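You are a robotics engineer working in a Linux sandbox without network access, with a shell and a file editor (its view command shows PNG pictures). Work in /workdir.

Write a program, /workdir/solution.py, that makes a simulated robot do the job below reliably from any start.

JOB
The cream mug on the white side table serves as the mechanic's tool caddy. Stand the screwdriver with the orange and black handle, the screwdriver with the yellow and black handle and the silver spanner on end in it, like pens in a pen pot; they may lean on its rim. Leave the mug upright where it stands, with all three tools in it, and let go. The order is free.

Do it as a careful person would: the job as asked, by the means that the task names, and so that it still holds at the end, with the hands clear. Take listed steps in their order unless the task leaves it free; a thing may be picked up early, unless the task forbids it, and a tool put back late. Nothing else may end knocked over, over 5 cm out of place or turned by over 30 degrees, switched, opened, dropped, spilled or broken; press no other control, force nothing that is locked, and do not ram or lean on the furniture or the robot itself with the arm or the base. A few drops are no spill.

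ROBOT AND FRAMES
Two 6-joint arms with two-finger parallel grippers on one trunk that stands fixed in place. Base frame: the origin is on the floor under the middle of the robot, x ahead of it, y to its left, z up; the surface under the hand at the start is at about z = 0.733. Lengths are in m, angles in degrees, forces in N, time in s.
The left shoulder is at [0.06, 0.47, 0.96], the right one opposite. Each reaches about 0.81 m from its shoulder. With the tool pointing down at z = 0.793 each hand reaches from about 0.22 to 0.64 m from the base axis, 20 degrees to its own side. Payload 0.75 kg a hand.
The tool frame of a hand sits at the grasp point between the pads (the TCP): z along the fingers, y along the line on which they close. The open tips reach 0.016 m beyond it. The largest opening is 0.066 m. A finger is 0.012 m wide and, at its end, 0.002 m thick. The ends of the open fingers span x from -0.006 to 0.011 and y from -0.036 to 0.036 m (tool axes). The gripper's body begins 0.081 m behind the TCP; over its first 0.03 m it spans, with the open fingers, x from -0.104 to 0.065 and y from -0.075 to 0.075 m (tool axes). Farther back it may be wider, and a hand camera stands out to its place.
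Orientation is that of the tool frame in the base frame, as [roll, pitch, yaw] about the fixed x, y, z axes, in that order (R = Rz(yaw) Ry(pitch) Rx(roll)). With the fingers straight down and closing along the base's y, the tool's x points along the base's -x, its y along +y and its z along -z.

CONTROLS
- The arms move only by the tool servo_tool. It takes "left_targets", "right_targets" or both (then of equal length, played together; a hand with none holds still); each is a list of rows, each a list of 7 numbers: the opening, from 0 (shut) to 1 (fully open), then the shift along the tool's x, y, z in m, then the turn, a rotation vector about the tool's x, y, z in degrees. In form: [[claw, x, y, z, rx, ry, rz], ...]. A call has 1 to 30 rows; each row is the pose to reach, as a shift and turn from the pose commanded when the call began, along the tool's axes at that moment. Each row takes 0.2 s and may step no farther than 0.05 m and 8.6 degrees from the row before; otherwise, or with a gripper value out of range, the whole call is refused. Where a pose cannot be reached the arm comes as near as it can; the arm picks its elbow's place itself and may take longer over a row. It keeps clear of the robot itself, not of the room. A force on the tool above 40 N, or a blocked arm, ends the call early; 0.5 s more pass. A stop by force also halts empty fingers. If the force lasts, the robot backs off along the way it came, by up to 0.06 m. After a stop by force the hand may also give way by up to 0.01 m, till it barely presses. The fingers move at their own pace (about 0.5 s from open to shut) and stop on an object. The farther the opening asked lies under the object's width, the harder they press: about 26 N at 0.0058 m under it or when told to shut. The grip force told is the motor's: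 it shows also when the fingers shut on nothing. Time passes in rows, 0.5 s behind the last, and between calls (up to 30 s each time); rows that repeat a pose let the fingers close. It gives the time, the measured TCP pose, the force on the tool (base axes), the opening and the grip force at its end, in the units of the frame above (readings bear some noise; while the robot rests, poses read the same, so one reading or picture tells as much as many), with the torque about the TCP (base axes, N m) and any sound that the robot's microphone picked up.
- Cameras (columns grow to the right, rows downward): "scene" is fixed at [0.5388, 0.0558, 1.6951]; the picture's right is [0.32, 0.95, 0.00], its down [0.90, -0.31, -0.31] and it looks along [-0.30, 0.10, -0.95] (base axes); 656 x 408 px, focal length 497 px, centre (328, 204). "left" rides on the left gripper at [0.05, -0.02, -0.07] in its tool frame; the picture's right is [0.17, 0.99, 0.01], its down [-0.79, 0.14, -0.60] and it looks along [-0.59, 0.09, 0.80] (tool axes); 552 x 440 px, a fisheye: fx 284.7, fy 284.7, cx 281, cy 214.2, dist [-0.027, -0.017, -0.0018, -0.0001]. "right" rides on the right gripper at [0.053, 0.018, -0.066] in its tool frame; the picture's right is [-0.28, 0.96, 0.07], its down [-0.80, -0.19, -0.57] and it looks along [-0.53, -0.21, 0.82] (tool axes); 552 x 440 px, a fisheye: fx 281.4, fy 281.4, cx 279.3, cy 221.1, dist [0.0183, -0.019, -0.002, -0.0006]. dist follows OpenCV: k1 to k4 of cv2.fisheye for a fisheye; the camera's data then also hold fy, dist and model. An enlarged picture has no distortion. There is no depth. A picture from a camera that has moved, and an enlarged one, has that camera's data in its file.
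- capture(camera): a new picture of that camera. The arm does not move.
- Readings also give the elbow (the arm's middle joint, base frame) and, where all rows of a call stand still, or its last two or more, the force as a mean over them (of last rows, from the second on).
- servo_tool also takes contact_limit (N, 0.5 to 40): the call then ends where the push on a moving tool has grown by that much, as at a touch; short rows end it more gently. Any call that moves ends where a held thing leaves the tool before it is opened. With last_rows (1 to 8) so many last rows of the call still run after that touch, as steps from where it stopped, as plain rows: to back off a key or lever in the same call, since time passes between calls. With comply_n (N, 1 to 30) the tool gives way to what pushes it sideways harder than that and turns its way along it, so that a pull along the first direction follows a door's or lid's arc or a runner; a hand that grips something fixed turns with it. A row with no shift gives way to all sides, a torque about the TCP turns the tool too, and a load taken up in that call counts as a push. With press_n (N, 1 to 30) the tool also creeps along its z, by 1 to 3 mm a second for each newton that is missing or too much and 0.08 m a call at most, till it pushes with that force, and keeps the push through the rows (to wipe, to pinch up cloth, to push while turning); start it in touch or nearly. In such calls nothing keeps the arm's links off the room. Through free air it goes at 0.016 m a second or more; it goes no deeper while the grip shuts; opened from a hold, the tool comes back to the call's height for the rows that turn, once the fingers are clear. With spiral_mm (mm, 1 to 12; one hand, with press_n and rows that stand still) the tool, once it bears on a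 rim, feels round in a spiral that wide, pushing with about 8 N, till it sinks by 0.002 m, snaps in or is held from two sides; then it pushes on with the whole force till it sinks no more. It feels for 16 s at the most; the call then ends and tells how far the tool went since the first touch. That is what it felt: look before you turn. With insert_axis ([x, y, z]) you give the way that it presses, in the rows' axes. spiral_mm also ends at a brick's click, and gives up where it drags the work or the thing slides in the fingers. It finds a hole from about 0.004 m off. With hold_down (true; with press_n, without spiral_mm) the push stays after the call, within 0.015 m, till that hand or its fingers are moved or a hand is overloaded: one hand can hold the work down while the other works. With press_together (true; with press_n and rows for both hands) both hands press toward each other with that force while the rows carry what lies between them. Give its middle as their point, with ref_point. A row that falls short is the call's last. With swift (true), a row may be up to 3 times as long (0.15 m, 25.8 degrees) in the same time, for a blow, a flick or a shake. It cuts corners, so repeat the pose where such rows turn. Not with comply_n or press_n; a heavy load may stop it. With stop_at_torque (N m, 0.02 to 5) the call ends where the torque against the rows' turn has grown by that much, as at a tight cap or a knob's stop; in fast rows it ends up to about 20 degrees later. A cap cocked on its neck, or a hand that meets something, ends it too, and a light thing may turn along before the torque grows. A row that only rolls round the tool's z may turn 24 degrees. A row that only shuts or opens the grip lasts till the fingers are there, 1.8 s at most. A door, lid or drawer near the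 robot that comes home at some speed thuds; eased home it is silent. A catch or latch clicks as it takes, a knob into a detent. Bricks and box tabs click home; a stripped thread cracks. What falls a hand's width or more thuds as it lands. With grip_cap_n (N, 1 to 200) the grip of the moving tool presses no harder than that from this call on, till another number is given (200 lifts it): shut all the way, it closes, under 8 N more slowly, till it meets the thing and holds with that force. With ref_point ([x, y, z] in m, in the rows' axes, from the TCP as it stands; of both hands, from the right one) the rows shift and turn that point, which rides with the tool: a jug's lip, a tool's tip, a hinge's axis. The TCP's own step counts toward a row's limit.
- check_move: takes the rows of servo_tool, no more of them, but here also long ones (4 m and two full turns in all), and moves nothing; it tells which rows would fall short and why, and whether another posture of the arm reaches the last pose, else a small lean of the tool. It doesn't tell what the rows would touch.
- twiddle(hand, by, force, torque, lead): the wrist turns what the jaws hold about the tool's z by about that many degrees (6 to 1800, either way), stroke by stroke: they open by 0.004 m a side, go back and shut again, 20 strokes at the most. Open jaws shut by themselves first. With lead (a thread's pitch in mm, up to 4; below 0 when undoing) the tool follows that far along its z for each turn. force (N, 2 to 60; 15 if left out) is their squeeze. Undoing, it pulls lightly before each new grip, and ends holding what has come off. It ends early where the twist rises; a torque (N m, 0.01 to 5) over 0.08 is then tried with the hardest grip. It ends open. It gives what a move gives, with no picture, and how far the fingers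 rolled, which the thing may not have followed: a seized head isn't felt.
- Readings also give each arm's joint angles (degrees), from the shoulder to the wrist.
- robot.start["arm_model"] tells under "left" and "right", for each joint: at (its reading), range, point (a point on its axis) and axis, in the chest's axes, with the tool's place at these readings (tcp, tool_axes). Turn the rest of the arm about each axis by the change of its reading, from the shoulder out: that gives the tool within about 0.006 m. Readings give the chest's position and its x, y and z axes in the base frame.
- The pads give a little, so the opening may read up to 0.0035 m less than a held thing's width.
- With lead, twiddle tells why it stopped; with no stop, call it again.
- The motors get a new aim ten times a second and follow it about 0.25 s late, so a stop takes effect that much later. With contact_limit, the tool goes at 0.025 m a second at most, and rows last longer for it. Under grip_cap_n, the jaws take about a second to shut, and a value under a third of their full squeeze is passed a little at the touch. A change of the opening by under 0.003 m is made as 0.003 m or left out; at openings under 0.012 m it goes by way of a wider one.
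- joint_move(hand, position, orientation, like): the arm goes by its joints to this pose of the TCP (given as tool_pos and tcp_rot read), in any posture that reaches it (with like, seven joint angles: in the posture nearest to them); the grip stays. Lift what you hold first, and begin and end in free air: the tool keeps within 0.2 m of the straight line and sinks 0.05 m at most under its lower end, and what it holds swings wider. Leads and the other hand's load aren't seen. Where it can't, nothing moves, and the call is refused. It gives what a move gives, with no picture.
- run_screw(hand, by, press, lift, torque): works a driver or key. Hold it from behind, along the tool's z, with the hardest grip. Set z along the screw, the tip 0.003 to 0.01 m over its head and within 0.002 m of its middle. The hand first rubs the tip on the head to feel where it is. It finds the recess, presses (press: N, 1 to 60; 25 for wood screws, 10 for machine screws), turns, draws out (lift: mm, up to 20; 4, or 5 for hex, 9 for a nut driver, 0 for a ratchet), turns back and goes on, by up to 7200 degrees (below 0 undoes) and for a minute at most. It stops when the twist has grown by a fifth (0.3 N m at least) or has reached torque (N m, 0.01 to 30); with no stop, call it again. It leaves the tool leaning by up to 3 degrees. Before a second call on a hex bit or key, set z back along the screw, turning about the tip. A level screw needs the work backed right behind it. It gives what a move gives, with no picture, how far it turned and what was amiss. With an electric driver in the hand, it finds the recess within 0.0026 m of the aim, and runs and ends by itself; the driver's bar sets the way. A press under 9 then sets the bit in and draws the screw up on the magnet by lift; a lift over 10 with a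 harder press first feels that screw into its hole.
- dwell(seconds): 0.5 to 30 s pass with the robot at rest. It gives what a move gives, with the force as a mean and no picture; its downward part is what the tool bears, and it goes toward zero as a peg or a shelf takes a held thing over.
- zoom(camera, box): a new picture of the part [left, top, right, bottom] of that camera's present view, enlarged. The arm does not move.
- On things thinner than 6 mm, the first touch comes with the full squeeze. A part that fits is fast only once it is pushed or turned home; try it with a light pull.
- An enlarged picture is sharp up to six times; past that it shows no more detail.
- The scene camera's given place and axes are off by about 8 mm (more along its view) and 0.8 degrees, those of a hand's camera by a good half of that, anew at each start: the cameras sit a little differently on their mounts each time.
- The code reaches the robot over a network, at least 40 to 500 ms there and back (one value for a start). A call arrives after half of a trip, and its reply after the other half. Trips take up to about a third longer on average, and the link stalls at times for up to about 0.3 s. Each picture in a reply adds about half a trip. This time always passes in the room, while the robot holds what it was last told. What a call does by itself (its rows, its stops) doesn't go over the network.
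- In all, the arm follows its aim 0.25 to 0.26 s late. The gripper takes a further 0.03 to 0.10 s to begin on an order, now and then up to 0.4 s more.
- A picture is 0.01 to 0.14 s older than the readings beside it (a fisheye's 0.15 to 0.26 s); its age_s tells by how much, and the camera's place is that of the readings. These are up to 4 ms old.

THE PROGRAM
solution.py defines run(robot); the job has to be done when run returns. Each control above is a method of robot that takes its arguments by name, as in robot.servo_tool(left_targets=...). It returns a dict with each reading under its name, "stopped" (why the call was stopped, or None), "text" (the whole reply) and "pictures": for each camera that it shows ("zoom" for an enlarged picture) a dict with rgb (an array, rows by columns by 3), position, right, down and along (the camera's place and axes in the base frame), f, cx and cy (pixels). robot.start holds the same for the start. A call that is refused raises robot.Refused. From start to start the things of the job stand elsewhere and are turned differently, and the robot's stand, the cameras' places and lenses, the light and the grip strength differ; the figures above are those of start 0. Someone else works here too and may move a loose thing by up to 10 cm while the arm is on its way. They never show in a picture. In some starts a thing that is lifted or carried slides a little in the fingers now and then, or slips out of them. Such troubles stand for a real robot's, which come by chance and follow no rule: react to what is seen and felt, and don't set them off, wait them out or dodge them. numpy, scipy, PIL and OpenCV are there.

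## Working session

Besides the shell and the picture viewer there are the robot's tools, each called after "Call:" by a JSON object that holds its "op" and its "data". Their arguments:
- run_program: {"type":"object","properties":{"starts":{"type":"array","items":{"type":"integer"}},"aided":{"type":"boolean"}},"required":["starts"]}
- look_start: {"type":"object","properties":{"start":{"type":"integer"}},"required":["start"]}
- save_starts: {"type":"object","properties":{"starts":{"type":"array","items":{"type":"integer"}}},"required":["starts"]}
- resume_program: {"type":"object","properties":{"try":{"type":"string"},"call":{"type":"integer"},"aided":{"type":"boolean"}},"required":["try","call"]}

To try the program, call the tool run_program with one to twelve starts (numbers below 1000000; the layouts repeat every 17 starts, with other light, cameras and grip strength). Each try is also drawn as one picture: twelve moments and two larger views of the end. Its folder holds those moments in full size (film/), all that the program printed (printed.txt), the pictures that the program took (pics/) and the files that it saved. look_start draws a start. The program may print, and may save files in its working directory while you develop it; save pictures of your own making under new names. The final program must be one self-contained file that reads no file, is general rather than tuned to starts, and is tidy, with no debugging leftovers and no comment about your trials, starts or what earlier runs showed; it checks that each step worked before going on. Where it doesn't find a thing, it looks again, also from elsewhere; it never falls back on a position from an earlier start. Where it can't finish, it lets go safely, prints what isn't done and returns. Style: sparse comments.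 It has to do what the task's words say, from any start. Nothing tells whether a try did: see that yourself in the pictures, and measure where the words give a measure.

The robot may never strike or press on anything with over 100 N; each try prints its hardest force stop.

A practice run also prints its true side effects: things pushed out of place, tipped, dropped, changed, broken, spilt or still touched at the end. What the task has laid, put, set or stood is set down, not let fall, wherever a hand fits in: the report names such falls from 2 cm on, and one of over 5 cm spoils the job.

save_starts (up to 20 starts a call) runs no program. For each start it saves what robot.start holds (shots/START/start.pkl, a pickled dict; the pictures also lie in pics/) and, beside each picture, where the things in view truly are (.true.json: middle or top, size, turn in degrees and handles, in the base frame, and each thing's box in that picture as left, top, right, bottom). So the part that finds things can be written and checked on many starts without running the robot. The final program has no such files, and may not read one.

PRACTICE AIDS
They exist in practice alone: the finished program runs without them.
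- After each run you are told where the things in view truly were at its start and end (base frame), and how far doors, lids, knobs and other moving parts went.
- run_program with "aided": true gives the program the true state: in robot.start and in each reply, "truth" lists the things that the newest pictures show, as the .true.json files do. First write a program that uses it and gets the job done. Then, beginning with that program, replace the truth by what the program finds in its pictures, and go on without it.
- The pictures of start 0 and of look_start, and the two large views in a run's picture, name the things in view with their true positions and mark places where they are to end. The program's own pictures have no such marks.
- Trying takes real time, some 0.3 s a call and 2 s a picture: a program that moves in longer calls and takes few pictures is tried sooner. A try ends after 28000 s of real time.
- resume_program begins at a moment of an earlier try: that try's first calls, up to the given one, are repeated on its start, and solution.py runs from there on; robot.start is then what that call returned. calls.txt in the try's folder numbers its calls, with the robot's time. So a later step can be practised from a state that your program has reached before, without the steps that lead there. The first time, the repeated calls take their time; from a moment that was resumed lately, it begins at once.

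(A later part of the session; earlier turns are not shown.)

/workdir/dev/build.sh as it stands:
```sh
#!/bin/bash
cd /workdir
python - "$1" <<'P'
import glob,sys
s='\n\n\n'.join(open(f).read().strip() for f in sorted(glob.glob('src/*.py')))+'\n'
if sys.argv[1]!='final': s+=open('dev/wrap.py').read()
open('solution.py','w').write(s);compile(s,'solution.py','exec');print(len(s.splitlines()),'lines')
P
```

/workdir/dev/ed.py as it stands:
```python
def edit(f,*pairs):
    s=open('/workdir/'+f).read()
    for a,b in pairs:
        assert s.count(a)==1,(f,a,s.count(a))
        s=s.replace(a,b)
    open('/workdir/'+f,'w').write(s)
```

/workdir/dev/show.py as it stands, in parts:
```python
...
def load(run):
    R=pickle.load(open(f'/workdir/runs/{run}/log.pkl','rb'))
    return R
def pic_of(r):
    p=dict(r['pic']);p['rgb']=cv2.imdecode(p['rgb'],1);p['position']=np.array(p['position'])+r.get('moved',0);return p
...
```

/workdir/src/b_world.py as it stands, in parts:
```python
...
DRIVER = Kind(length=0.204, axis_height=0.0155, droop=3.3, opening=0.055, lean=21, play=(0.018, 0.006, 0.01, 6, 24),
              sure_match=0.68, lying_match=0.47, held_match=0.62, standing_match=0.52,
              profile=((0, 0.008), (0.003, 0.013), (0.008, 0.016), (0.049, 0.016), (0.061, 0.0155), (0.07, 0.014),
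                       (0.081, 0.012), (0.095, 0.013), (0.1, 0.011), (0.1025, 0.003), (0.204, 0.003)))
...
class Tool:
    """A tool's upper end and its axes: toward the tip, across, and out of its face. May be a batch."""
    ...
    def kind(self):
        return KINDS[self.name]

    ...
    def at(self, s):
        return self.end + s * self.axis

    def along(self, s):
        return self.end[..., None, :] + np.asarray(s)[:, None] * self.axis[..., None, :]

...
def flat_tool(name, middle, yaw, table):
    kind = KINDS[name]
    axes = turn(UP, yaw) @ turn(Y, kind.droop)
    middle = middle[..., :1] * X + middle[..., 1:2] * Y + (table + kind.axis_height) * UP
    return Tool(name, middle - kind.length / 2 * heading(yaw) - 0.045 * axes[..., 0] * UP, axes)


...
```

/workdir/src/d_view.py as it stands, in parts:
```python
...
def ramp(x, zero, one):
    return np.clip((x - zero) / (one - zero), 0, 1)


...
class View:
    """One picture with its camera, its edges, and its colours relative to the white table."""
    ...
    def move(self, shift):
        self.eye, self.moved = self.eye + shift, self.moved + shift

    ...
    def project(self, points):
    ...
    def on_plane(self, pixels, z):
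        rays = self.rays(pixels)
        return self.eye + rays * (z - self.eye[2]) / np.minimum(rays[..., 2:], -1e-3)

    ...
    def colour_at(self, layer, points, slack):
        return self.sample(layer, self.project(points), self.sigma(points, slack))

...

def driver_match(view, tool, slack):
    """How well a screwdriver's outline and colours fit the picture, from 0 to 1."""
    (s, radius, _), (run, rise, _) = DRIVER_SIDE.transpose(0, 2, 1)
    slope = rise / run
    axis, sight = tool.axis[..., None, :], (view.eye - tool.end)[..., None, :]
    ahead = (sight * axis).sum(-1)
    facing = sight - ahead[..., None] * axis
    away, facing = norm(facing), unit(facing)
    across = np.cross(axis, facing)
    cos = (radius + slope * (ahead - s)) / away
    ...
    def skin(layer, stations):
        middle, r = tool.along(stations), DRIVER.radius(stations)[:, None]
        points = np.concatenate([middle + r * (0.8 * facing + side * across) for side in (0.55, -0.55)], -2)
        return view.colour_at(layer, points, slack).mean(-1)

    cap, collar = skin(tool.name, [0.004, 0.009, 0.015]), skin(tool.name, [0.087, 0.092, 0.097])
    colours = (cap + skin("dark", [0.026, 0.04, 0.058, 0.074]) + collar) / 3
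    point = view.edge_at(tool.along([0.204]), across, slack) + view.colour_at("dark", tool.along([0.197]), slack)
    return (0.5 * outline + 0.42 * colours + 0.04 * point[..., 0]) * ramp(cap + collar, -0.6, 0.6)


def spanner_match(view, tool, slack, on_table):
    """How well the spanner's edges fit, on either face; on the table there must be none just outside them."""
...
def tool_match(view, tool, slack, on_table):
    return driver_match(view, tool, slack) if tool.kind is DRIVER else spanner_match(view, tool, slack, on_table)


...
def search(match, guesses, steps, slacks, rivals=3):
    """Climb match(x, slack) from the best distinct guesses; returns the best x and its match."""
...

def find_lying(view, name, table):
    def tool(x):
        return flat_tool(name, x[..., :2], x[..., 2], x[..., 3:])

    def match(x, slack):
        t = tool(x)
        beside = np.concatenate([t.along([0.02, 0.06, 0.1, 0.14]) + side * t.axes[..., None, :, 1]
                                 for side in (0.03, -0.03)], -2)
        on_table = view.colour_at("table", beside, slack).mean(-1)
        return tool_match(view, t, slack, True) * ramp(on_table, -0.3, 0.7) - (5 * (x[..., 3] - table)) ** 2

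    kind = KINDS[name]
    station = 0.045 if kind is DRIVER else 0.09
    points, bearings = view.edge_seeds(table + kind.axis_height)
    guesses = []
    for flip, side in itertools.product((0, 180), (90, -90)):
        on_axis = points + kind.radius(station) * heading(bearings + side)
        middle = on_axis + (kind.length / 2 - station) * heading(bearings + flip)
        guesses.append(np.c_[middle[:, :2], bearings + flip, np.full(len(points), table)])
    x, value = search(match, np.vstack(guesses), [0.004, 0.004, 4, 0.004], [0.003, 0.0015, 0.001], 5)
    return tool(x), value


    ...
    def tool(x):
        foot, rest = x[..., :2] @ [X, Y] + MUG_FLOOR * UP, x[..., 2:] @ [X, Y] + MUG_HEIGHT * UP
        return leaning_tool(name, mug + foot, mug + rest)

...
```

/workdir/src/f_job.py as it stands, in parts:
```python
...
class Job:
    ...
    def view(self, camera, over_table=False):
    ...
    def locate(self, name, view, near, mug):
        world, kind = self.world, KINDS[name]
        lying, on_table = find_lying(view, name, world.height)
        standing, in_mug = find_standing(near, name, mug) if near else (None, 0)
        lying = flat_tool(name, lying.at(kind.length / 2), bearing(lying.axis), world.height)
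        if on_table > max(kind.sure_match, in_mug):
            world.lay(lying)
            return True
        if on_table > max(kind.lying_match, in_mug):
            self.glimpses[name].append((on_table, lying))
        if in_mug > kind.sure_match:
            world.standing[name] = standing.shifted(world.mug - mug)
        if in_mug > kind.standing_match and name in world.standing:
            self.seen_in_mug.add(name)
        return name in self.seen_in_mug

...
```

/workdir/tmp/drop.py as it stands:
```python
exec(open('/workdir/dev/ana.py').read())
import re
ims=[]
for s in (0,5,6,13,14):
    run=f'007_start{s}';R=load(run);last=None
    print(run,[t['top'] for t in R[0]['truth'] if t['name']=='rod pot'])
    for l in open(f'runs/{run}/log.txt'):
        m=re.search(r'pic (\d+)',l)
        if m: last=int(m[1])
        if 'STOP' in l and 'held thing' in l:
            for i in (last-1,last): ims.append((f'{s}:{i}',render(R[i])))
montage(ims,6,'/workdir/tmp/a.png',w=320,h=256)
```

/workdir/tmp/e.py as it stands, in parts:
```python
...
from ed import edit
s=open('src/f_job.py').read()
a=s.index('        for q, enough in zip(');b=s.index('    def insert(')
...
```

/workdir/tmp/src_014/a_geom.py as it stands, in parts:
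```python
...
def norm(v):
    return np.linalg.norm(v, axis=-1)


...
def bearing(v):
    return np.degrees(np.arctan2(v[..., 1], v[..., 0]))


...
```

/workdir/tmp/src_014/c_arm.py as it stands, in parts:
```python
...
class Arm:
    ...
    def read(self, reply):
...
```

```bash
cd /workdir && cat tmp/t15.py; echo ------; cat tmp/t16.py; echo ------; cat dev/drop.py; echo ------; cat dev/wrap.py; echo -----; cat tmp/v.py; ls runs/015_start214 runs/015_start214/pics | head -80
```

```text
exec(open('/workdir/dev/ana.py').read())
R=load('014_start214')
r=R[22];v=View(pic_of(r),r['white']);v.move(r['moved'])
w=World();w.mug=r['mug'];w.height=w.mug[2];w.standing={n:Tool(n,*t) for n,t in r['standing'].items()};w.mug_handle=heading(180);w.overview=v
print(w.mug)
t,val=find_lying(v,'yellow screwdriver',w.height);print(t.at(.102),val,driver_match(v,t,0.001))
t=flat_tool('yellow screwdriver',w.mug+[0.228-0.309,0.225-0.283,0],180,w.height);w.lying[t.name]=t
def desc(g):
    z=g.R[:,2];return 's%.3f %s pitch %.0f roll %.0f sw %.0f'%(g.station,'A' if g.R[0,0]<0 else 'B',np.degrees(np.arcsin(z[0])),np.degrees(np.arctan2(z[1],-z[2])),np.degrees(np.arcsin(g.R[0,1])))
for h in HANDS:
    c=grasp_cost(w,h,t,GRASPS[DRIVER]);print(h,np.isfinite(c).sum(),[(desc(GRASPS[DRIVER][i]),c[i].round(1)) for i in np.argsort(c)[:3]])
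------
exec(open('/workdir/dev/ana.py').read())
runs=sorted(sum([glob.glob('/workdir/runs/'+a) for a in sys.argv[2:]],[]))[int(sys.argv[1])::2]
for d in runs:
    R=load(d.split('/')[-1]);sv=[r for r in R if r['tag']=='survey']
    for k,r in enumerate(sv):
        if r['cam']=='scene' and k not in (len(sv)-1,len(sv)-2) and sv[k+1]['cam']=='scene': continue
        v=View(pic_of(r),r['white']);z=R[r['i']+1] if r['i']+1<len(R) and R[r['i']+1]['kind']=='zoom' else None
        near=z and View(pic_of(z),z['white']);mug=[f[1] for f in r['fits'] if f[0]=='mug'][0]
        old={f[1]:f for f in r['fits'] if f[0]=='tool'}
        for n in old:
            t,val=find_lying(v,n,r['mug'][2]);tr=[x for x in r['truth'] if x['name'][-5:]==n[-5:]]
            e=min([norm((x['centre']-t.at(t.kind.length/2))[:2]) for x in tr if x['centre'][2]<r['mug'][2]+0.045],default=9)
            print(d[14:],r['i'],r['cam'],n[:3],'old %.2f new %.2f err %4.0f'%(old[n][4],val,1000*e),'standing %.2f'%(find_standing(near,n,mug)[1] if near else 0),'IN' if n in r['standing'] else '--',flush=True)
------


# ======== recovery test: let each tool go once, part of the way to the mug
DROPPED=set();sight0=Job.sight_mug
def sight_test(job,arm,way):
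    n=arm.held.name
    if n in DROPPED: return sight0(job,arm,way)
    DROPPED.add(n);rng=np.random.default_rng(int(abs(arm.p.sum())*1e6));w=job.world
    path=route(w,arm,plan_sightings(w,arm,*MugFix(w.mug).pose(way,arm.held,LOOKS[0]))[0])
    t=arm.held.carried_to(*forward(arm.hand,path)[:2]);d=norm((t.at(0.08)-w.mug)[:,:2])
    k=max(int(np.argmax(d<rng.uniform(0.08,0.14))),3)
    arm.follow(path[:k]);log('DROP at',mm(t.at(0.08)[k]-w.mug),k,len(path));arm.grip(FULL_OPENING,rows=1);arm.held=None
    raise Setback('TEST: let go on the way')
Job.sight_mug=sight_test
------


# ======== development instrumentation
import pickle,time,inspect,traceback,functools
np.set_printoptions(precision=4,suppress=True,linewidth=200)
LOG=open('log.txt','w');REC=[];ST={'clock':0,'truth':None,'job':None,'F':None}
def log(*a): print('%6.1f'%ST['clock'],*a,file=LOG,flush=True)
def mm(v): return np.round(np.asarray(v)*1000,1)
def where():
    return '/'.join(f.function for f in inspect.stack(0)[::-1] if f.function in vars(Job) and f.function not in('work','advance','view','attempt','outlooks','close_in','sight_mug','look_at_held'))
def show_truth(T):
    mug=[t for t in T if t['name']=='rod pot']
    if not mug: return
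    m=np.array(mug[0]['top']);o='      TRUE mug %s'%mm(m)
    for t in T:
        if t['name'] in('rod pot','mug'): continue
        c=np.array(t['centre'])
        if norm(c[:2]-m[:2])<0.16 and c[2]>m[2]+0.025:
            if 'screw' in t['name']: d=unit(c-np.array(t['handles'][0]));L=0.102
            else: d=-(heading(t['yaw'])*abs(np.cos(np.radians(t['tilt'])))+UP*np.sin(np.radians(t['tilt'])));L=0.087
            o+=' | %s tip %s lean %.0f to %.0f'%(t['name'][:3],mm(c+L*d-m-(L>0.1)*0.01*np.cos(np.radians(t['tilt']))*UP).round().astype(int),np.degrees(np.arccos(-d[2])),bearing(-d))
    log(o)
class Proxy:
    def __init__(s,r): s._r=r;s.start=r.start;s.Refused=r.Refused
    def __getattr__(s,k):
        f=getattr(s._r,k)
        def g(**kw):
            try: r=f(**kw)
            except s.Refused as e: log('REFUSED',k,e);raise
            if r.get('clock') is not None: ST['clock']=r['clock']
            T=r.pop('truth',None)
            if k in('capture','zoom'):
                job=ST['job'];arm=job.arms.get(kw['camera']);pic=dict(next(iter(r['pictures'].values())))
                pic['rgb']=cv2.imencode('.png',pic['rgb'])[1]
                REC.append(dict(i=len(REC),tag=where(),kind=k,cam=kw['camera'],pic=pic,truth=T,clock=ST['clock'],white=job.whites.get(kw['camera']),
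                    arm=arm and dict(p=arm.p,R=arm.R,q=arm.q,width=arm.width,held=arm.held and (arm.held.name,arm.held.end,arm.held.axes)),
                    mug=job.world.mug,standing={n:(t.end,t.axes) for n,t in job.world.standing.items()},fits=[]))
                log('  pic',len(REC)-1,REC[-1]['tag'],k,kw['camera'])
                if T and k=='capture' and 'pick' not in REC[-1]['tag']: show_truth(T)
            else:
                ST['F']=r
                if r.get('stopped'): log('  STOP',k,r['stopped'][:150])
            return r
        return g
def patch(owner,name,after=None,before=None):
    f=owner[name] if isinstance(owner,dict) else getattr(owner,name)
    def g(*a,**k):
        if before: before(*a,**k)
        r=f(*a,**k)
        if after: after(r,*a,**k)
        return r
    if isinstance(owner,dict): owner[name]=g
    else: setattr(owner,name,g)
def desc(g):
    z=g.R[:,2];return 's%.3f %s pitch %.0f roll %.0f sw %.0f'%(g.station,'A' if g.R[0,0]<0 else 'B',np.degrees(np.arcsin(z[0])),np.degrees(np.arctan2(z[1],-z[2])),np.degrees(np.arcsin(g.R[0,1])))
def a_line(r,arm,p,R=None,**k): log('  line',arm.hand,mm(p),'err',mm(arm.p-p),'q',np.degrees(arm.q).round().astype(int),'F',ST['F'][arm.hand+'_wrist_force'],'w',arm.width)
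patch(Arm,'line',a_line)
patch(Arm,'grip',lambda r,arm,*a,**k:log('  grip',a,arm.width,'z',mm(arm.p[2])))
patch(Job,'travel',lambda r,job,arm,q,*a,**k:log('  travel',arm.hand,np.degrees(q).round().astype(int),'err',mm(arm.p-forward(arm.hand,q)[0]),'w',arm.width))
def a_refit(r,view,guess,about,*a,**k):
    t,v=r[:2];REC[-1]['fits'].append(('tool',t.name,t.end,t.axes,v,guess.end,guess.axes));A=REC[-1]['arm']
    h=t.seen_from(A['p'],A['R']) if A else t
    log('    fit %s %.2f'%(t.name[:6],v),'moved',mm((t.at(about)-guess.at(about))@guess.axes),'hand',mm(h.at(about)),'tip',mm(h.tip))
patch(globals(),'refit_tool',a_refit)
def a_lying(r,view,name,*a): t,v=r;REC[-1-(REC[-1]['kind']=='zoom')]['fits'].append(('tool',t.name,t.end,t.axes,v,None,None));log('    lying %s %.2f'%(name[:6],v),mm(t.at(t.kind.length/2)),'%.0f'%bearing(t.axis))
patch(globals(),'find_lying',a_lying)
patch(globals(),'find_mug',lambda r,*a,**k:(REC[-1]['fits'].append(('mug',r[0],r[1],None)),log('    mug %.2f'%r[1],mm(r[0]))))
patch(globals(),'find_handle',lambda r,*a:log('    handle',r is not None and round(bearing(r))))
patch(globals(),'search',lambda r,*a,**k:ST.update(val=r[1]))
def a_look(v,fix,view,tcp,*a,**k):
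    v=ST['val']
    x=np.r_[tcp+fix.tilt(fix.state)@(fix.state[:3]-tcp),fix.state[3:]];REC[-1]['fits'].append(('mug2',x,v,ST['old'],fix.state));log('    rim %.2f'%v,'change',mm(fix.state[:3]-ST['old'][:3]),'rim',mm(fix.state[:3]),'tilt',fix.state[3:].round(1))
patch(Job,'view',lambda v,*a,**k:REC[-1].update(moved=v.moved,white=v.white))
patch(Job,'close_up',lambda v,*a,**k:REC[-1].update(moved=v.moved,white=v.white))
def a_stand(r,view,name,*a): t,v=r;REC[-1]['fits'].append(('tool',t.name,t.end,t.axes,v,None,None)) if v>t.kind.sure_match else 0;log('    standing %s %.2f'%(name[:6],v),'lean %.0f to %.0f'%(np.degrees(np.arccos(-t.axis[2])),bearing(-t.axis)))
patch(globals(),'find_standing',a_stand)
patch(MugFix,'off_axis',lambda r,*a:log('    off axis',mm(r)))
patch(World,'correct',lambda r,w,s:log('  correct',mm(s)))
patch(Arm,'press',lambda r,arm,*a:log('  press moved',mm(arm.p-ST['p0']),'F',ST['F'][arm.hand+'_wrist_force'],'z',mm(arm.p[2])),lambda arm,*a:ST.update(p0=arm.p))
patch(MugFix,'look',a_look,lambda fix,*a,**k:ST.update(old=fix.state))
patch(Job,'pick',before=lambda job,arm,t,g:log('PICK',arm.hand,t.name,desc(g)))
patch(Job,'lay_down',before=lambda job,arm,*a:log('LAY',arm.hand))
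patch(Job,'insert',before=lambda job,arm,*a:log('INSERT',arm.hand))
patch(Job,'survey',before=lambda job,*a:log('SURVEY'))
patch(globals(),'plan_insertion',lambda r,w,h,*a:'insert' in where() and log('  way cost %.1f az %.0f lean %.0f'%(r[1],bearing(r[0].R[:,2]),bearing(r[0].lean)),'entry tip',mm(r[0].tip(0.02)-0.007*UP),'seated tip',mm(r[0].tip(-MUG_DEPTH)-0.007*UP)))
patch(Setback,'__init__',before=lambda s,*a:log('SETBACK',*a,where()))
patch(Job,'__init__',lambda r,job,*a:ST.update(job=job))
run0=run
def run(robot):
    t0=time.time();ST['aided']=robot.start.pop('truth',None) is not None
    try: run0(Proxy(robot))
    except BaseException: log(traceback.format_exc());raise
    finally: pickle.dump(REC,open('log.pkl','wb'));log('real',round(time.time()-t0))
-----
exec(open('/workdir/dev/ana.py').read())
ims=[]
for a in sys.argv[2:]:
    run,i=a.split(':');r=load(run)[int(i)];ims.append((a,render(r,plain=sys.argv[1]=='p')))
montage(ims,min(4,len(ims)),'/workdir/tmp/a.png',w=450,h=450 if ims[0][1].shape[0]==552 else 360)
runs/015_start214:
calls.txt
film
film.png
log.pkl
log.txt
pics
printed.txt
solution.py

runs/015_start214/pics:
097_scene.json
097_scene.png
098_zoom.json
098_zoom.png
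100_left.json
100_left.png
101_zoom.json
101_zoom.png
104_left.json
104_left.png
105_zoom.json
105_zoom.png
107_left.json
107_left.png
108_zoom.json
108_zoom.png
112_right.json
112_right.png
114_right.json
114_right.png
115_zoom.json
115_zoom.png
118_right.json
118_right.png
123_left.json
123_left.png
127_left.json
127_left.png
141_scene.json
141_scene.png
142_zoom.json
142_zoom.png
144_left.json
144_left.png
145_zoom.json
145_zoom.png
147_left.json
147_left.png
148_zoom.json
148_zoom.png
151_left.json
151_left.png
152_zoom.json
152_zoom.png
155_right.json
155_right.png
158_right.json
158_right.png
159_zoom.json
159_zoom.png
161_right.json
161_right.png
165_left.json
165_left.png
168_left.json
168_left.png
175_scene.json
175_scene.png
176_zoom.json
176_zoom.png
178_left.json
178_left.png
179_zoom.json
179_zoom.png
181_left.json
181_left.png
182_zoom.json
182_zoom.png
184_left.json
```

```bash
cd /workdir && cat runs/015_start214/log.txt | cut -c1-220 | head -150
```

```text
   0.0 SURVEY
   0.0   pic 0 survey capture scene
   0.0       TRUE mug [309. 283. 734.] | spa tip [-28  11   3] lean 36 to -23
   0.0     mug 0.74 [323.9 292.5 735.4]
   0.0   pic 1 survey/close_up zoom scene
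   0.0     handle 180
   0.0     lying spanne 0.25 [685.1 560.  730.9] 92
   0.0     standing spanne 0.60 lean 32 to -25
   0.0     lying yellow 0.57 [262.7 240.3 696.6] 178
   0.0     standing yellow 0.30 lean 22 to -164
   0.0     lying orange 0.81 [530.2  58.3 739.7] 157
   0.0     standing orange 0.30 lean 22 to -164
 155.1   travel left [-15 -14 114   0  80 -15] err [0.2 6.4 5. ] w 0.0658
 155.1   pic 2 survey capture left
 155.1       TRUE mug [309. 283. 734.] | spa tip [-28  11   3] lean 36 to -23
 155.1     mug 0.69 [307.6 282.1 737. ]
 155.1   pic 3 survey/close_up zoom left
 155.1     lying yellow 0.39 [331.  213.3 748.4] -13
 155.1     standing yellow 0.30 lean 20 to 151
 159.2   travel left [-50  19  73   0  88 -25] err [-2.6  1.  -2.2] w 0.0658
 159.2   pic 4 survey capture left
 159.2       TRUE mug [309. 283. 734.] | spa tip [-28  11   3] lean 36 to -23
 159.2     mug 0.75 [311.3 274.9 731.7]
 159.2   pic 5 survey/close_up zoom left
 159.2     lying yellow 0.38 [331.1 213.5 739. ] -7
 159.2     standing yellow 0.25 lean 27 to -102
 165.4   travel left [-28  21  69   0  89 122] err [-1.8 -0.7 -0.6] w 0.0658
 165.4   pic 6 survey capture left
 165.4       TRUE mug [309. 283. 734.] | spa tip [-28  11   3] lean 36 to -23
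 165.4     mug 0.44 [319.8 277.6 731.1]
 165.4   pic 7 survey/close_up zoom left
 165.4     lying yellow 0.46 [225.2 219.2 723.5] 176
 165.4     standing yellow 0.33 lean 37 to -27
 176.1   travel right [ 15 -14 114   0  80  15] err [ 0.3 -3.   1.1] w 0.066
 176.1   pic 8 survey capture right
 176.1       TRUE mug [309. 283. 734.] | spa tip [-28  11   3] lean 36 to -23
 176.1     mug 0.19 [ 685.6 -506.6  734.6]
 176.1     lying yellow 0.34 [ 432.8 -383.8  710.5] -1
 179.4   travel right [50 19 73  0 88 25] err [ 0.5 -0.5 -6.1] w 0.066
 179.4   pic 9 survey capture right
 179.4       TRUE mug [309. 283. 734.] | spa tip [-28  11   3] lean 36 to -23
 179.4     mug 0.40 [345.3 303.2 737.4]
 179.4   pic 10 survey/close_up zoom right
 179.4     lying yellow 0.53 [261.3 252.2 744.3] 179
 179.4     standing yellow 0.12 lean 27 to 23
 185.6   travel right [  28   21   69    0   89 -122] err [ 0.1  0.7 -0.2] w 0.066
 185.6   pic 11 survey capture right
 185.6       TRUE mug [309. 283. 734.] | spa tip [-28  11   3] lean 36 to -23
 185.6     mug 0.17 [691.3 113.1 734.3]
 185.6     lying yellow 0.36 [755.3 785.9 727.7] -95
 185.6 PICK left orange screwdriver s0.087 A pitch -24 roll 8 sw 0
 205.6   travel left [-40  46  69   2  37 159] err [ 2.5  4.4 -2.5] w 0.0658
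 205.6   pic 12 pick capture left
 205.6     fit orange 0.84 moved [14.4 21.2 -3. ] hand [-43.   27.1  76.8] tip [-150.7   23.5   31.1]
 207.8   line left [521.8  49.4 810.5] err [ 0.3 -1.6  0. ] q [-43  48  69   2  35 158] F [-16.8, 16.0, 4.2] w 0.0658
 209.1   line left [521.7  46.1 788.9] err [ 0.4  0.9 -0.6] q [-43  50  68   3  33 158] F [-14.3, 14.5, 3.8] w 0.0658
 209.1   pic 13 pick capture left
 209.1     fit orange 0.89 moved [ 0.3 -0.6 -0.2] hand [-17.9   0.8  43.4] tip [-126.     1.    -1.3]
 211.4   line left [521.6  44.6 774.8] err [-0.8 -2.2 -1.8] q [-43  52  68   3  32 157] F [-14.8, 14.1, 5.7] w 0.0548
 212.9   line left [521.5  41.8 756.4] err [0.8 0.9 0.8] q [-43  54  67   3  31 157] F [-12.9, 13.1, 6.9] w 0.0548
 216.1   press moved [ 1.2 -2.7 -9.1] F [-15.5, 16.2, 8.6] z 748.1
 218.5   grip (0.0,) 0.027 z 746.5
 218.5   correct [-10.7  -6.8  -3.6]
 220.4   line left [523.9  39.2 786.5] err [-0.4 -1.   0.3] q [-44  51  66   3  34 157] F [17.2, -16.5, -9.8] w 0.027
 220.4 LAY left
 224.7   travel left [-53  40  85  35  56  61] err [ 1.8 -1.3  0.2] w 0.027
 226.4   line left [440.2 128.9 760.8] err [ 2.6 -3.2  1.7] q [-53  46  83  37  52  58] F [-11.4, 13.2, 5.6] w 0.027
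 229.6   press moved [  1.3  -0.4 -20. ] F [-14.1, 15.0, 11.1] z 742.5
 231.4   grip (0.055,) 0.0548 z 745.0
 234.0   line left [434.  131.5 805.3] err [ 1.1 -3.   1. ] q [-53  40  85  34  56  60] F [12.3, -15.7, -6.8] w 0.0553
 234.0 SURVEY
 239.9   pic 14 survey capture scene
 239.9       TRUE mug [309. 283. 734.] | spa tip [-28  11   3] lean 36 to -23
 239.9     mug 0.73 [314.4 286.2 732.1]
 239.9   pic 15 survey/close_up zoom scene
 239.9     handle 180
 239.9     lying spanne 0.32 [421.6 115.4 745.6] -128
 239.9     standing spanne 0.59 lean 32 to -26
 239.9     lying yellow 0.58 [340.2 227.  733.8] -2
 239.9     standing yellow 0.29 lean 18 to -118
 239.9     lying orange 0.82 [447.3 119.3 738.5] -133
 239.9     standing orange 0.27 lean 22 to -166
 244.7   travel left [-15 -14 115   0  79 -15] err [2.8 5.5 3.1] w 0.066
 244.7   pic 16 survey capture left
 244.7       TRUE mug [309. 283. 734.] | spa tip [-28  11   3] lean 36 to -23
 244.7     mug 0.66 [307.8 278.5 733.5]
 244.7   pic 17 survey/close_up zoom left
 244.7     lying yellow 0.38 [330.7 210.6 747.8] -13
 244.7     standing yellow 0.31 lean 20 to 150
 248.8   travel left [-50  19  74   0  87 -25] err [-2.  -2.1 -1.5] w 0.066
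 248.8   pic 18 survey capture left
 248.8       TRUE mug [309. 283. 734.] | spa tip [-28  11   3] lean 36 to -23
 248.8     mug 0.70 [310.7 272.9 730. ]
 248.8   pic 19 survey/close_up zoom left
 248.8     lying yellow 0.38 [331.1 212.5 734.7] -6
 248.8     standing yellow 0.25 lean 27 to -105
 255.1   travel left [-28  22  70   0  88 122] err [ 2.4  1.7 -0.2] w 0.066
 255.1   pic 20 survey capture left
 255.1       TRUE mug [309. 283. 734.] | spa tip [-28  11   3] lean 36 to -23
 255.1     mug 0.39 [318.  279.8 729.5]
 255.1   pic 21 survey/close_up zoom left
 255.1     lying yellow 0.46 [219.9 219.4 715.5] 176
 255.1     standing yellow 0.28 lean 39 to -28
 265.8   travel right [ 15 -14 115   0  79  15] err [ 2.  -5.9 -1.2] w 0.066
 265.8   pic 22 survey capture right
 265.8       TRUE mug [309. 283. 734.] | spa tip [-28  11   3] lean 36 to -23
 265.8     mug 0.21 [ 703.6 -480.9  727.5]
 265.8     lying yellow 0.34 [ 429.2 -383.1  728.2] 1
 269.2   travel right [50 19 74  0 87 25] err [-1.4  0.9 -0.7] w 0.066
 269.2   pic 23 survey capture right
 269.2       TRUE mug [309. 283. 734.] | spa tip [-28  11   3] lean 36 to -23
 269.2     mug 0.47 [345.9 306.  734.8]
 269.2   pic 24 survey/close_up zoom right
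 269.2     lying yellow 0.52 [261.8 252.8 743.9] 179
 269.2     standing yellow 0.11 lean 34 to 26
 275.4   travel right [  28   22   70    0   88 -122] err [0.6 0.8 1.2] w 0.066
 275.4   pic 25 survey capture right
 275.4       TRUE mug [309. 283. 734.] | spa tip [-28  11   3] lean 36 to -23
 275.4     mug 0.17 [ 674.7 -173.5  726.7]
 275.4     lying yellow 0.34 [757.4 792.2 724.5] -95
 275.4 PICK left yellow screwdriver s0.017 A pitch 11 roll 30 sw -20
 289.6   travel left [-64  26 101  21  76 -88] err [ 3.6 -0.3  0.9] w 0.066
 289.6   pic 26 pick capture left
 289.6     fit yellow 0.63 moved [-16.2  -9.7  -6. ] hand [ 64.9  -4.7 101.7] tip [-105.8  -74.6  132.7]
 292.1   line left [236.8 173.8 822.9] err [-1.4  1.5 -3.3] q [-70  28 104  20  72 -92] F [2.5, -5.4, 5.2] w 0.066
 293.4   line left [236.4 192.  791.4] err [ 1.1 -2.8  5.1] q [-69  30 108  21  68 -94] F [1.6, -6.3, 5.1] w 0.066
 293.4   pic 27 pick capture left
 293.4     fit yellow 0.51 moved [ 0.6  0.  -1.6] hand [ 9.9  2.6 64.1] tip [-164.   -57.3   97.9]
 295.8   line left [236.9 199.1 777.6] err [ 1.5 -9.2 17.9] q [-69  30 108  22  68 -94] F [1.1, -5.8, 5.3] w 0.055
 296.9   line left [236.6 208.4 761.5] err [  1.8 -18.5  34. ] q [-69  30 108  22  68 -94] F [1.7, -5.6, 5.2] w 0.055
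 297.9   press moved [0. 0. 0.] F [1.1, -5.9, 5.8] z 795.5
 297.9 SETBACK the fingers did not get round the yellow screwdriver pick
 299.5   line left [237.5 178.8 812.5] err [-1.7 -0.1  0.2] q [-70  29 106  20  71 -93] F [-2.1, 4.2, -9.0] w 0.055
 299.5 SURVEY
 303.8   pic 28 survey capture scene
 303.8       TRUE mug [309. 283. 734.] | spa tip [-28  11   3] lean 36 to -23
 303.8     mug 0.72 [314.2 286.2 732.5]
 303.8   pic 29 survey/close_up zoom scene
 303.8     handle 180
 303.8     lying spanne 0.31 [423.8 114.7 741.1] -128
 303.8     standing spanne 0.59 lean 32 to -25
 303.8     lying yellow 0.58 [340.8 225.3 732. ] -4
 303.8     standing yellow 0.28 lean 16 to -126
 303.8     lying orange 0.82 [447.4 119.3 738.3] -133
 303.8     standing orange 0.26 lean 19 to -154
 308.6   travel left [-15 -14 115   0  79 -15] err [0.1 4.5 1.1] w 0.066
 308.6   pic 30 survey capture left
 308.6       TRUE mug [309. 283. 734.] | spa tip [-28  11   3] lean 36 to -23
 308.6     mug 0.72 [307.2 280.8 736.9]
 308.6   pic 31 survey/close_up zoom left
```

```bash
cd /workdir && cat dev/ana.py | head -60; python tmp/v.py f 015_start214:14 015_start214:15 015_start214:26 015_start214:27 015_start214:20 015_start214:21 015_start214:23 015_start214:24
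```

```text
exec(open('/workdir/dev/show.py').read().split("if __name__")[0])
def true_axis(t):
    c=np.array(t['centre'])
    if 'screw' in t['name']: d=unit(c-np.array(t['handles'][0]));return c-0.102*d,d
    d=-(heading(t['yaw'])*abs(np.cos(np.radians(t['tilt'])))+UP*np.sin(np.radians(t['tilt'])));return c-0.087*d,d
def true_held(r):
    A=r['arm'];h=Tool(*A['held']).carried_to(A['p'],A['R'])
    c=[t for t in r['truth'] if t['name'][-5:]==h.name[-5:]]
    if not c: return None
    return true_axis(min(c,key=lambda t:norm(t['centre']-h.at(h.kind.length/2))))
```

View /workdir/tmp/a.png

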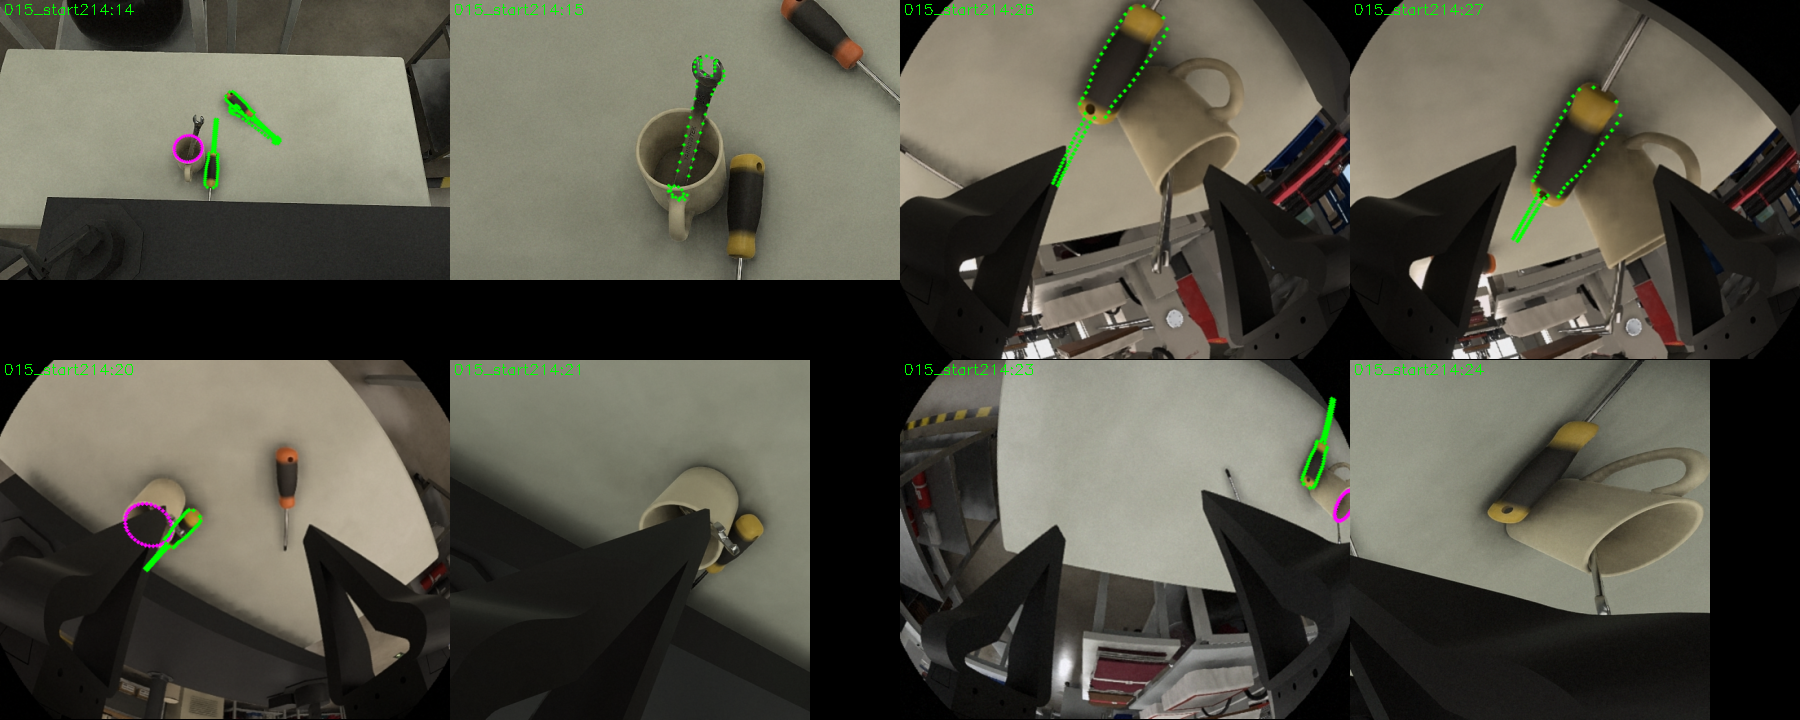

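```bash
cd /workdir && cp -r src tmp/src_015 && cat dev/ed.py && python - <<'E'
exec(open('dev/ed.py').read())
edit('src/d_view.py',
("def driver_match(view, tool, slack):\n    \"\"\"How well a screwdriver's outline and colours fit the picture, from 0 to 1.\"\"\"",
 "def driver_match(view, tool, slack, on_table):\n    \"\"\"How well a screwdriver's outline and colours fit; no bare table may show where its shaft lies.\"\"\""),
("    return (0.5 * outline + 0.42 * colours + 0.04 * point[..., 0]) * ramp(cap + collar, -0.6, 0.6)\n",
 """    match = (0.5 * outline + 0.42 * colours + 0.04 * point[..., 0]) * ramp(cap + collar, -0.6, 0.6)
    if not on_table:
        return match
    shaft = tool.along(np.linspace(0.115, 0.19, 6))
    bare = view.colour_at("table", shaft, slack) * ramp(view.colour_at("busy", shaft, 0.003), 0.4, 0.1)
    return match - 0.3 * bare.mean(-1)
"""),
("    return driver_match(view, tool, slack) if tool.kind is DRIVER else spanner_match(view, tool, slack, on_table)",
 "    return (driver_match if tool.kind is DRIVER else spanner_match)(view, tool, slack, on_table)"),
("""    x, value = search(match, np.vstack(guesses), [0.004, 0.004, 4, 0.004], [0.003, 0.0015, 0.001], 5)
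    return tool(x), value
""","""    x, value = search(match, np.vstack(guesses), [0.004, 0.004, 4, 0.004], [0.003, 0.0015, 0.001], 5)
    return flat_tool(name, view.on_plane(view.project(x[[0, 1, 3]]), table), x[2], table), value
"""),
("""def find_lying(view, name, table):
""","""def find_lying(view, name, table):
    \"\"\"Fit a tool on the table; x is its middle, its yaw, and a height that makes up for its size.\"\"\"
"""))
edit('src/f_job.py',("        lying = flat_tool(name, lying.at(kind.length / 2), bearing(lying.axis), world.height)\n",""))
E
dev/build.sh dev; grep -n "driver_match" dev/*.py; (python tmp/t16.py 0 '015_*' > tmp/o0.txt &  python tmp/t16.py 0 '014_*' > tmp/o1.txt; wait); grep yel tmp/o0.txt | head -70; cat tmp/o1.txt | head -90
```

```text
def edit(f,*pairs):
    s=open('/workdir/'+f).read()
    for a,b in pairs:
        assert s.count(a)==1,(f,a,s.count(a))
        s=s.replace(a,b)
    open('/workdir/'+f,'w').write(s)
1404 lines
014_start212 30 scene spa old 0.32 new 0.32 err 9000 standing 0.61 IN
014_start212 30 scene yel old 0.51 new 0.35 err  289 standing 0.87 IN
014_start212 30 scene ora old 0.76 new 0.74 err    1 standing 0.30 --
014_start212 39 scene spa old 0.33 new 0.33 err 9000 standing 0.56 IN
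014_start212 39 scene yel old 0.50 new 0.37 err 9000 standing 0.86 IN
014_start212 39 scene ora old 0.46 new 0.39 err 9000 standing 0.84 IN
014_start214 22 scene spa old 0.25 new 0.25 err 9000 standing 0.61 IN
014_start214 22 scene yel old 0.58 new 0.58 err    7 standing 0.30 --
014_start214 22 scene ora old 0.81 new 0.81 err    6 standing 0.28 --
014_start214 24 left yel old 0.53 new 0.39 err  107 standing 0.30 --
014_start214 26 left yel old 0.56 new 0.30 err  452 standing 0.24 --
014_start214 28 left yel old 0.55 new 0.48 err   11 standing 0.30 --
014_start214 30 right yel old 0.46 new 0.35 err  462 standing 0.00 --
014_start214 31 right yel old 0.53 new 0.52 err   48 standing 0.12 --
014_start214 33 right yel old 0.59 new 0.37 err  736 standing 0.00 --
014_start214 36 scene spa old 0.34 new 0.34 err 9000 standing 0.60 IN
014_start214 36 scene yel old 0.57 new 0.57 err    1 standing 0.28 --
014_start214 36 scene ora old 0.82 new 0.82 err    5 standing 0.25 --
014_start214 38 left yel old 0.58 new 0.39 err  105 standing 0.30 --
014_start214 40 left yel old 0.57 new 0.29 err   12 standing 0.27 --
014_start214 42 left yel old 0.57 new 0.45 err   12 standing 0.29 --
014_start214 44 right yel old 0.34 new 0.34 err  504 standing 0.00 --
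014_start214 45 right yel old 0.52 new 0.52 err   47 standing 0.11 --
014_start214 47 right yel old 0.49 new 0.35 err  703 standing 0.00 --
014_start214 55 scene spa old 0.24 new 0.24 err 9000 standing 0.46 IN
014_start214 55 scene yel old 0.45 new 0.43 err    2 standing 0.26 --
014_start214 55 scene ora old 0.35 new 0.30 err    7 standing 0.78 IN
014_start214 57 left yel old 0.37 new 0.18 err  530 standing 0.34 --
014_start214 59 left yel old 0.38 new 0.29 err  605 standing 0.23 --
014_start214 61 left yel old 0.43 new 0.43 err    9 standing 0.27 --
014_start214 63 right yel old 0.32 new 0.34 err  619 standing 0.00 --
014_start214 64 right yel old 0.51 new 0.51 err   47 standing 0.13 --
014_start214 66 right yel old 0.40 new 0.35 err  738 standing 0.00 --
014_start214 67 scene spa old 0.24 new 0.24 err 9000 standing 0.48 IN
014_start214 67 scene yel old 0.46 new 0.43 err    2 standing 0.27 --
014_start214 67 scene ora old 0.34 new 0.31 err    4 standing 0.77 IN
014_start214 69 left yel old 0.37 new 0.19 err  531 standing 0.34 --
014_start214 71 left yel old 0.39 new 0.28 err  605 standing 0.22 --
014_start214 73 left yel old 0.43 new 0.43 err   11 standing 0.30 --
014_start214 75 right yel old 0.34 new 0.35 err  634 standing 0.00 --
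014_start214 76 right yel old 0.49 new 0.49 err   48 standing 0.12 --
014_start214 78 right yel old 0.40 new 0.36 err  733 standing 0.00 --
014_start216 26 scene spa old 0.32 new 0.32 err 9000 standing 0.54 IN
014_start216 26 scene yel old 0.58 new 0.29 err    2 standing 0.81 IN
014_start216 26 scene ora old 0.85 new 0.85 err    2 standing 0.30 --
014_start216 35 scene spa old 0.31 new 0.31 err 9000 standing 0.54 IN
014_start216 35 scene yel old 0.36 new 0.18 err 9000 standing 0.76 IN
014_start216 35 scene ora old 0.37 new 0.42 err 9000 standing 0.83 IN
014_start218 31 scene spa old 0.30 new 0.30 err 9000 standing 0.37 IN
014_start218 31 scene yel old 0.31 new 0.29 err 9000 standing 0.74 IN
014_start218 31 scene ora old 0.33 new 0.33 err 9000 standing 0.56 IN
014_start218 33 left ora old 0.48 new 0.48 err 9000 standing 0.69 IN
014_start221 31 scene spa old 0.29 new 0.29 err 9000 standing 0.58 IN
014_start221 31 scene yel old 0.64 new 0.64 err 9000 standing 0.73 IN
014_start221 31 scene ora old 0.39 new 0.24 err 9000 standing 0.63 IN
014_start221 33 left ora old 0.40 new 0.30 err 9000 standing 0.72 IN
014_start226 18 scene spa old 0.29 new 0.29 err 9000 standing 0.66 IN
014_start226 18 scene yel old 0.54 new 0.27 err    7 standing 0.85 IN
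014_start226 18 scene ora old 0.78 new 0.78 err    7 standing 0.30 --
014_start226 27 scene spa old 0.29 new 0.29 err 9000 standing 0.46 IN
014_start226 27 scene yel old 0.39 new 0.31 err 9000 standing 0.86 IN
014_start226 27 scene ora old 0.42 new 0.35 err 9000 standing 0.75 INTraceback (most recent call last):
  File "/workdir/tmp/t16.py", line 11, in <module>
    t,val=find_lying(v,n,r['mug'][2]);tr=[x for x in r['truth'] if x['name'][-5:]==n[-5:]]
                         ~~~~~~~~^^^
TypeError: 'NoneType' object is not subscriptable
```

```bash
cd /workdir && cat > tmp/t17.py <<'E'
exec(open('/workdir/dev/ana.py').read())
R=load('015_start214')
for r in R:
    if r['tag']=='survey' and r['cam']=='scene' and r['mug'] is not None:
        v=View(pic_of(r),r['white']);old={f[1]:f for f in r['fits'] if f[0]=='tool'};n='yellow screwdriver'
        t,val=find_lying(v,n,r['mug'][2]);tr=[x for x in r['truth'] if x['name'][-5:]==n[-5:]]
        e=min([norm((x['centre']-t.at(t.kind.length/2))[:2]) for x in tr if x['centre'][2]<r['mug'][2]+0.045],default=9)
        print(r['i'],'old %.2f new %.2f err %4.0f'%(old[n][4],val,1000*e),bearing(t.axis).round())
    if r['tag']=='pick':
        v=View(pic_of(r),r['white']);v.move(r['moved']);f=r['fits'][0]
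        print('   pick',r['i'],f[1],'old %.2f new %.2f'%(f[4],tool_match(v,Tool(*f[1:4]),0.0007,True)))
E
cat > tmp/t18.py <<'E'
exec(open('/workdir/dev/ana.py').read())
out=[]
for d in sorted(glob.glob('/workdir/runs/013_*')+glob.glob('/workdir/runs/014_*')):
  for r in load(d.split('/')[-1]):
    if r['tag']=='pick' and 'screw' in r['fits'][0][1]:
        v=View(pic_of(r),r['white']);v.move(r['moved']);f=r['fits'][0]
        out.append((tool_match(v,Tool(*f[1:4]),0.0007,False),tool_match(v,Tool(*f[1:4]),0.0007,True)))
out=np.array(out);print(len(out),np.sort(out[:,1])[:10],np.sort(out[:,0]-out[:,1])[-10:])
E
(python tmp/t17.py > tmp/o0.txt & python tmp/t18.py > tmp/o1.txt; wait); cat tmp/o0.txt tmp/o1.txt
```

```text
   pick 12 orange screwdriver old 0.84 new 0.69
   pick 13 orange screwdriver old 0.89 new 0.72
14 old 0.58 new 0.57 err   14 179.0
   pick 26 yellow screwdriver old 0.63 new 0.35
   pick 27 yellow screwdriver old 0.51 new 0.21
28 old 0.58 new 0.57 err   14 180.0
   pick 40 yellow screwdriver old 0.61 new 0.33
   pick 41 yellow screwdriver old 0.50 new 0.21
42 old 0.58 new 0.58 err   14 179.0
   pick 54 orange screwdriver old 0.86 new 0.75
   pick 55 orange screwdriver old 0.88 new 0.75
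61 old 0.59 new 0.58 err    6 179.0
   pick 72 yellow screwdriver old 0.64 new 0.51
   pick 73 yellow screwdriver old 0.52 new 0.23
74 old 0.57 new 0.57 err    6 179.0
   pick 85 yellow screwdriver old 0.65 new 0.52
   pick 86 yellow screwdriver old 0.51 new 0.23
87 old 0.57 new 0.56 err    6 -180.0
   pick 98 yellow screwdriver old 0.65 new 0.52
   pick 99 yellow screwdriver old 0.52 new 0.24
100 old 0.58 new 0.58 err    7 178.0
   pick 111 yellow screwdriver old 0.65 new 0.55
   pick 112 yellow screwdriver old 0.53 new 0.23
113 old 0.82 new 0.82 err    2 -150.0
   pick 115 yellow screwdriver old 0.83 new 0.61
   pick 116 yellow screwdriver old 0.87 new 0.76
122 old 0.48 new 0.31 err 9000 -101.0
158 [-0.2996 -0.2849 -0.2572 -0.1808 -0.0677  0.0291  0.1204  0.1545  0.2314  0.2425] [0.0233 0.0235 0.0285 0.0361 0.05   0.0966 0.2622 0.3    0.3    0.3   ]
```

```bash
cd /workdir && dev/build.sh dev && cat dev/drop.py >> solution.py
```

```text
1404 lines
```

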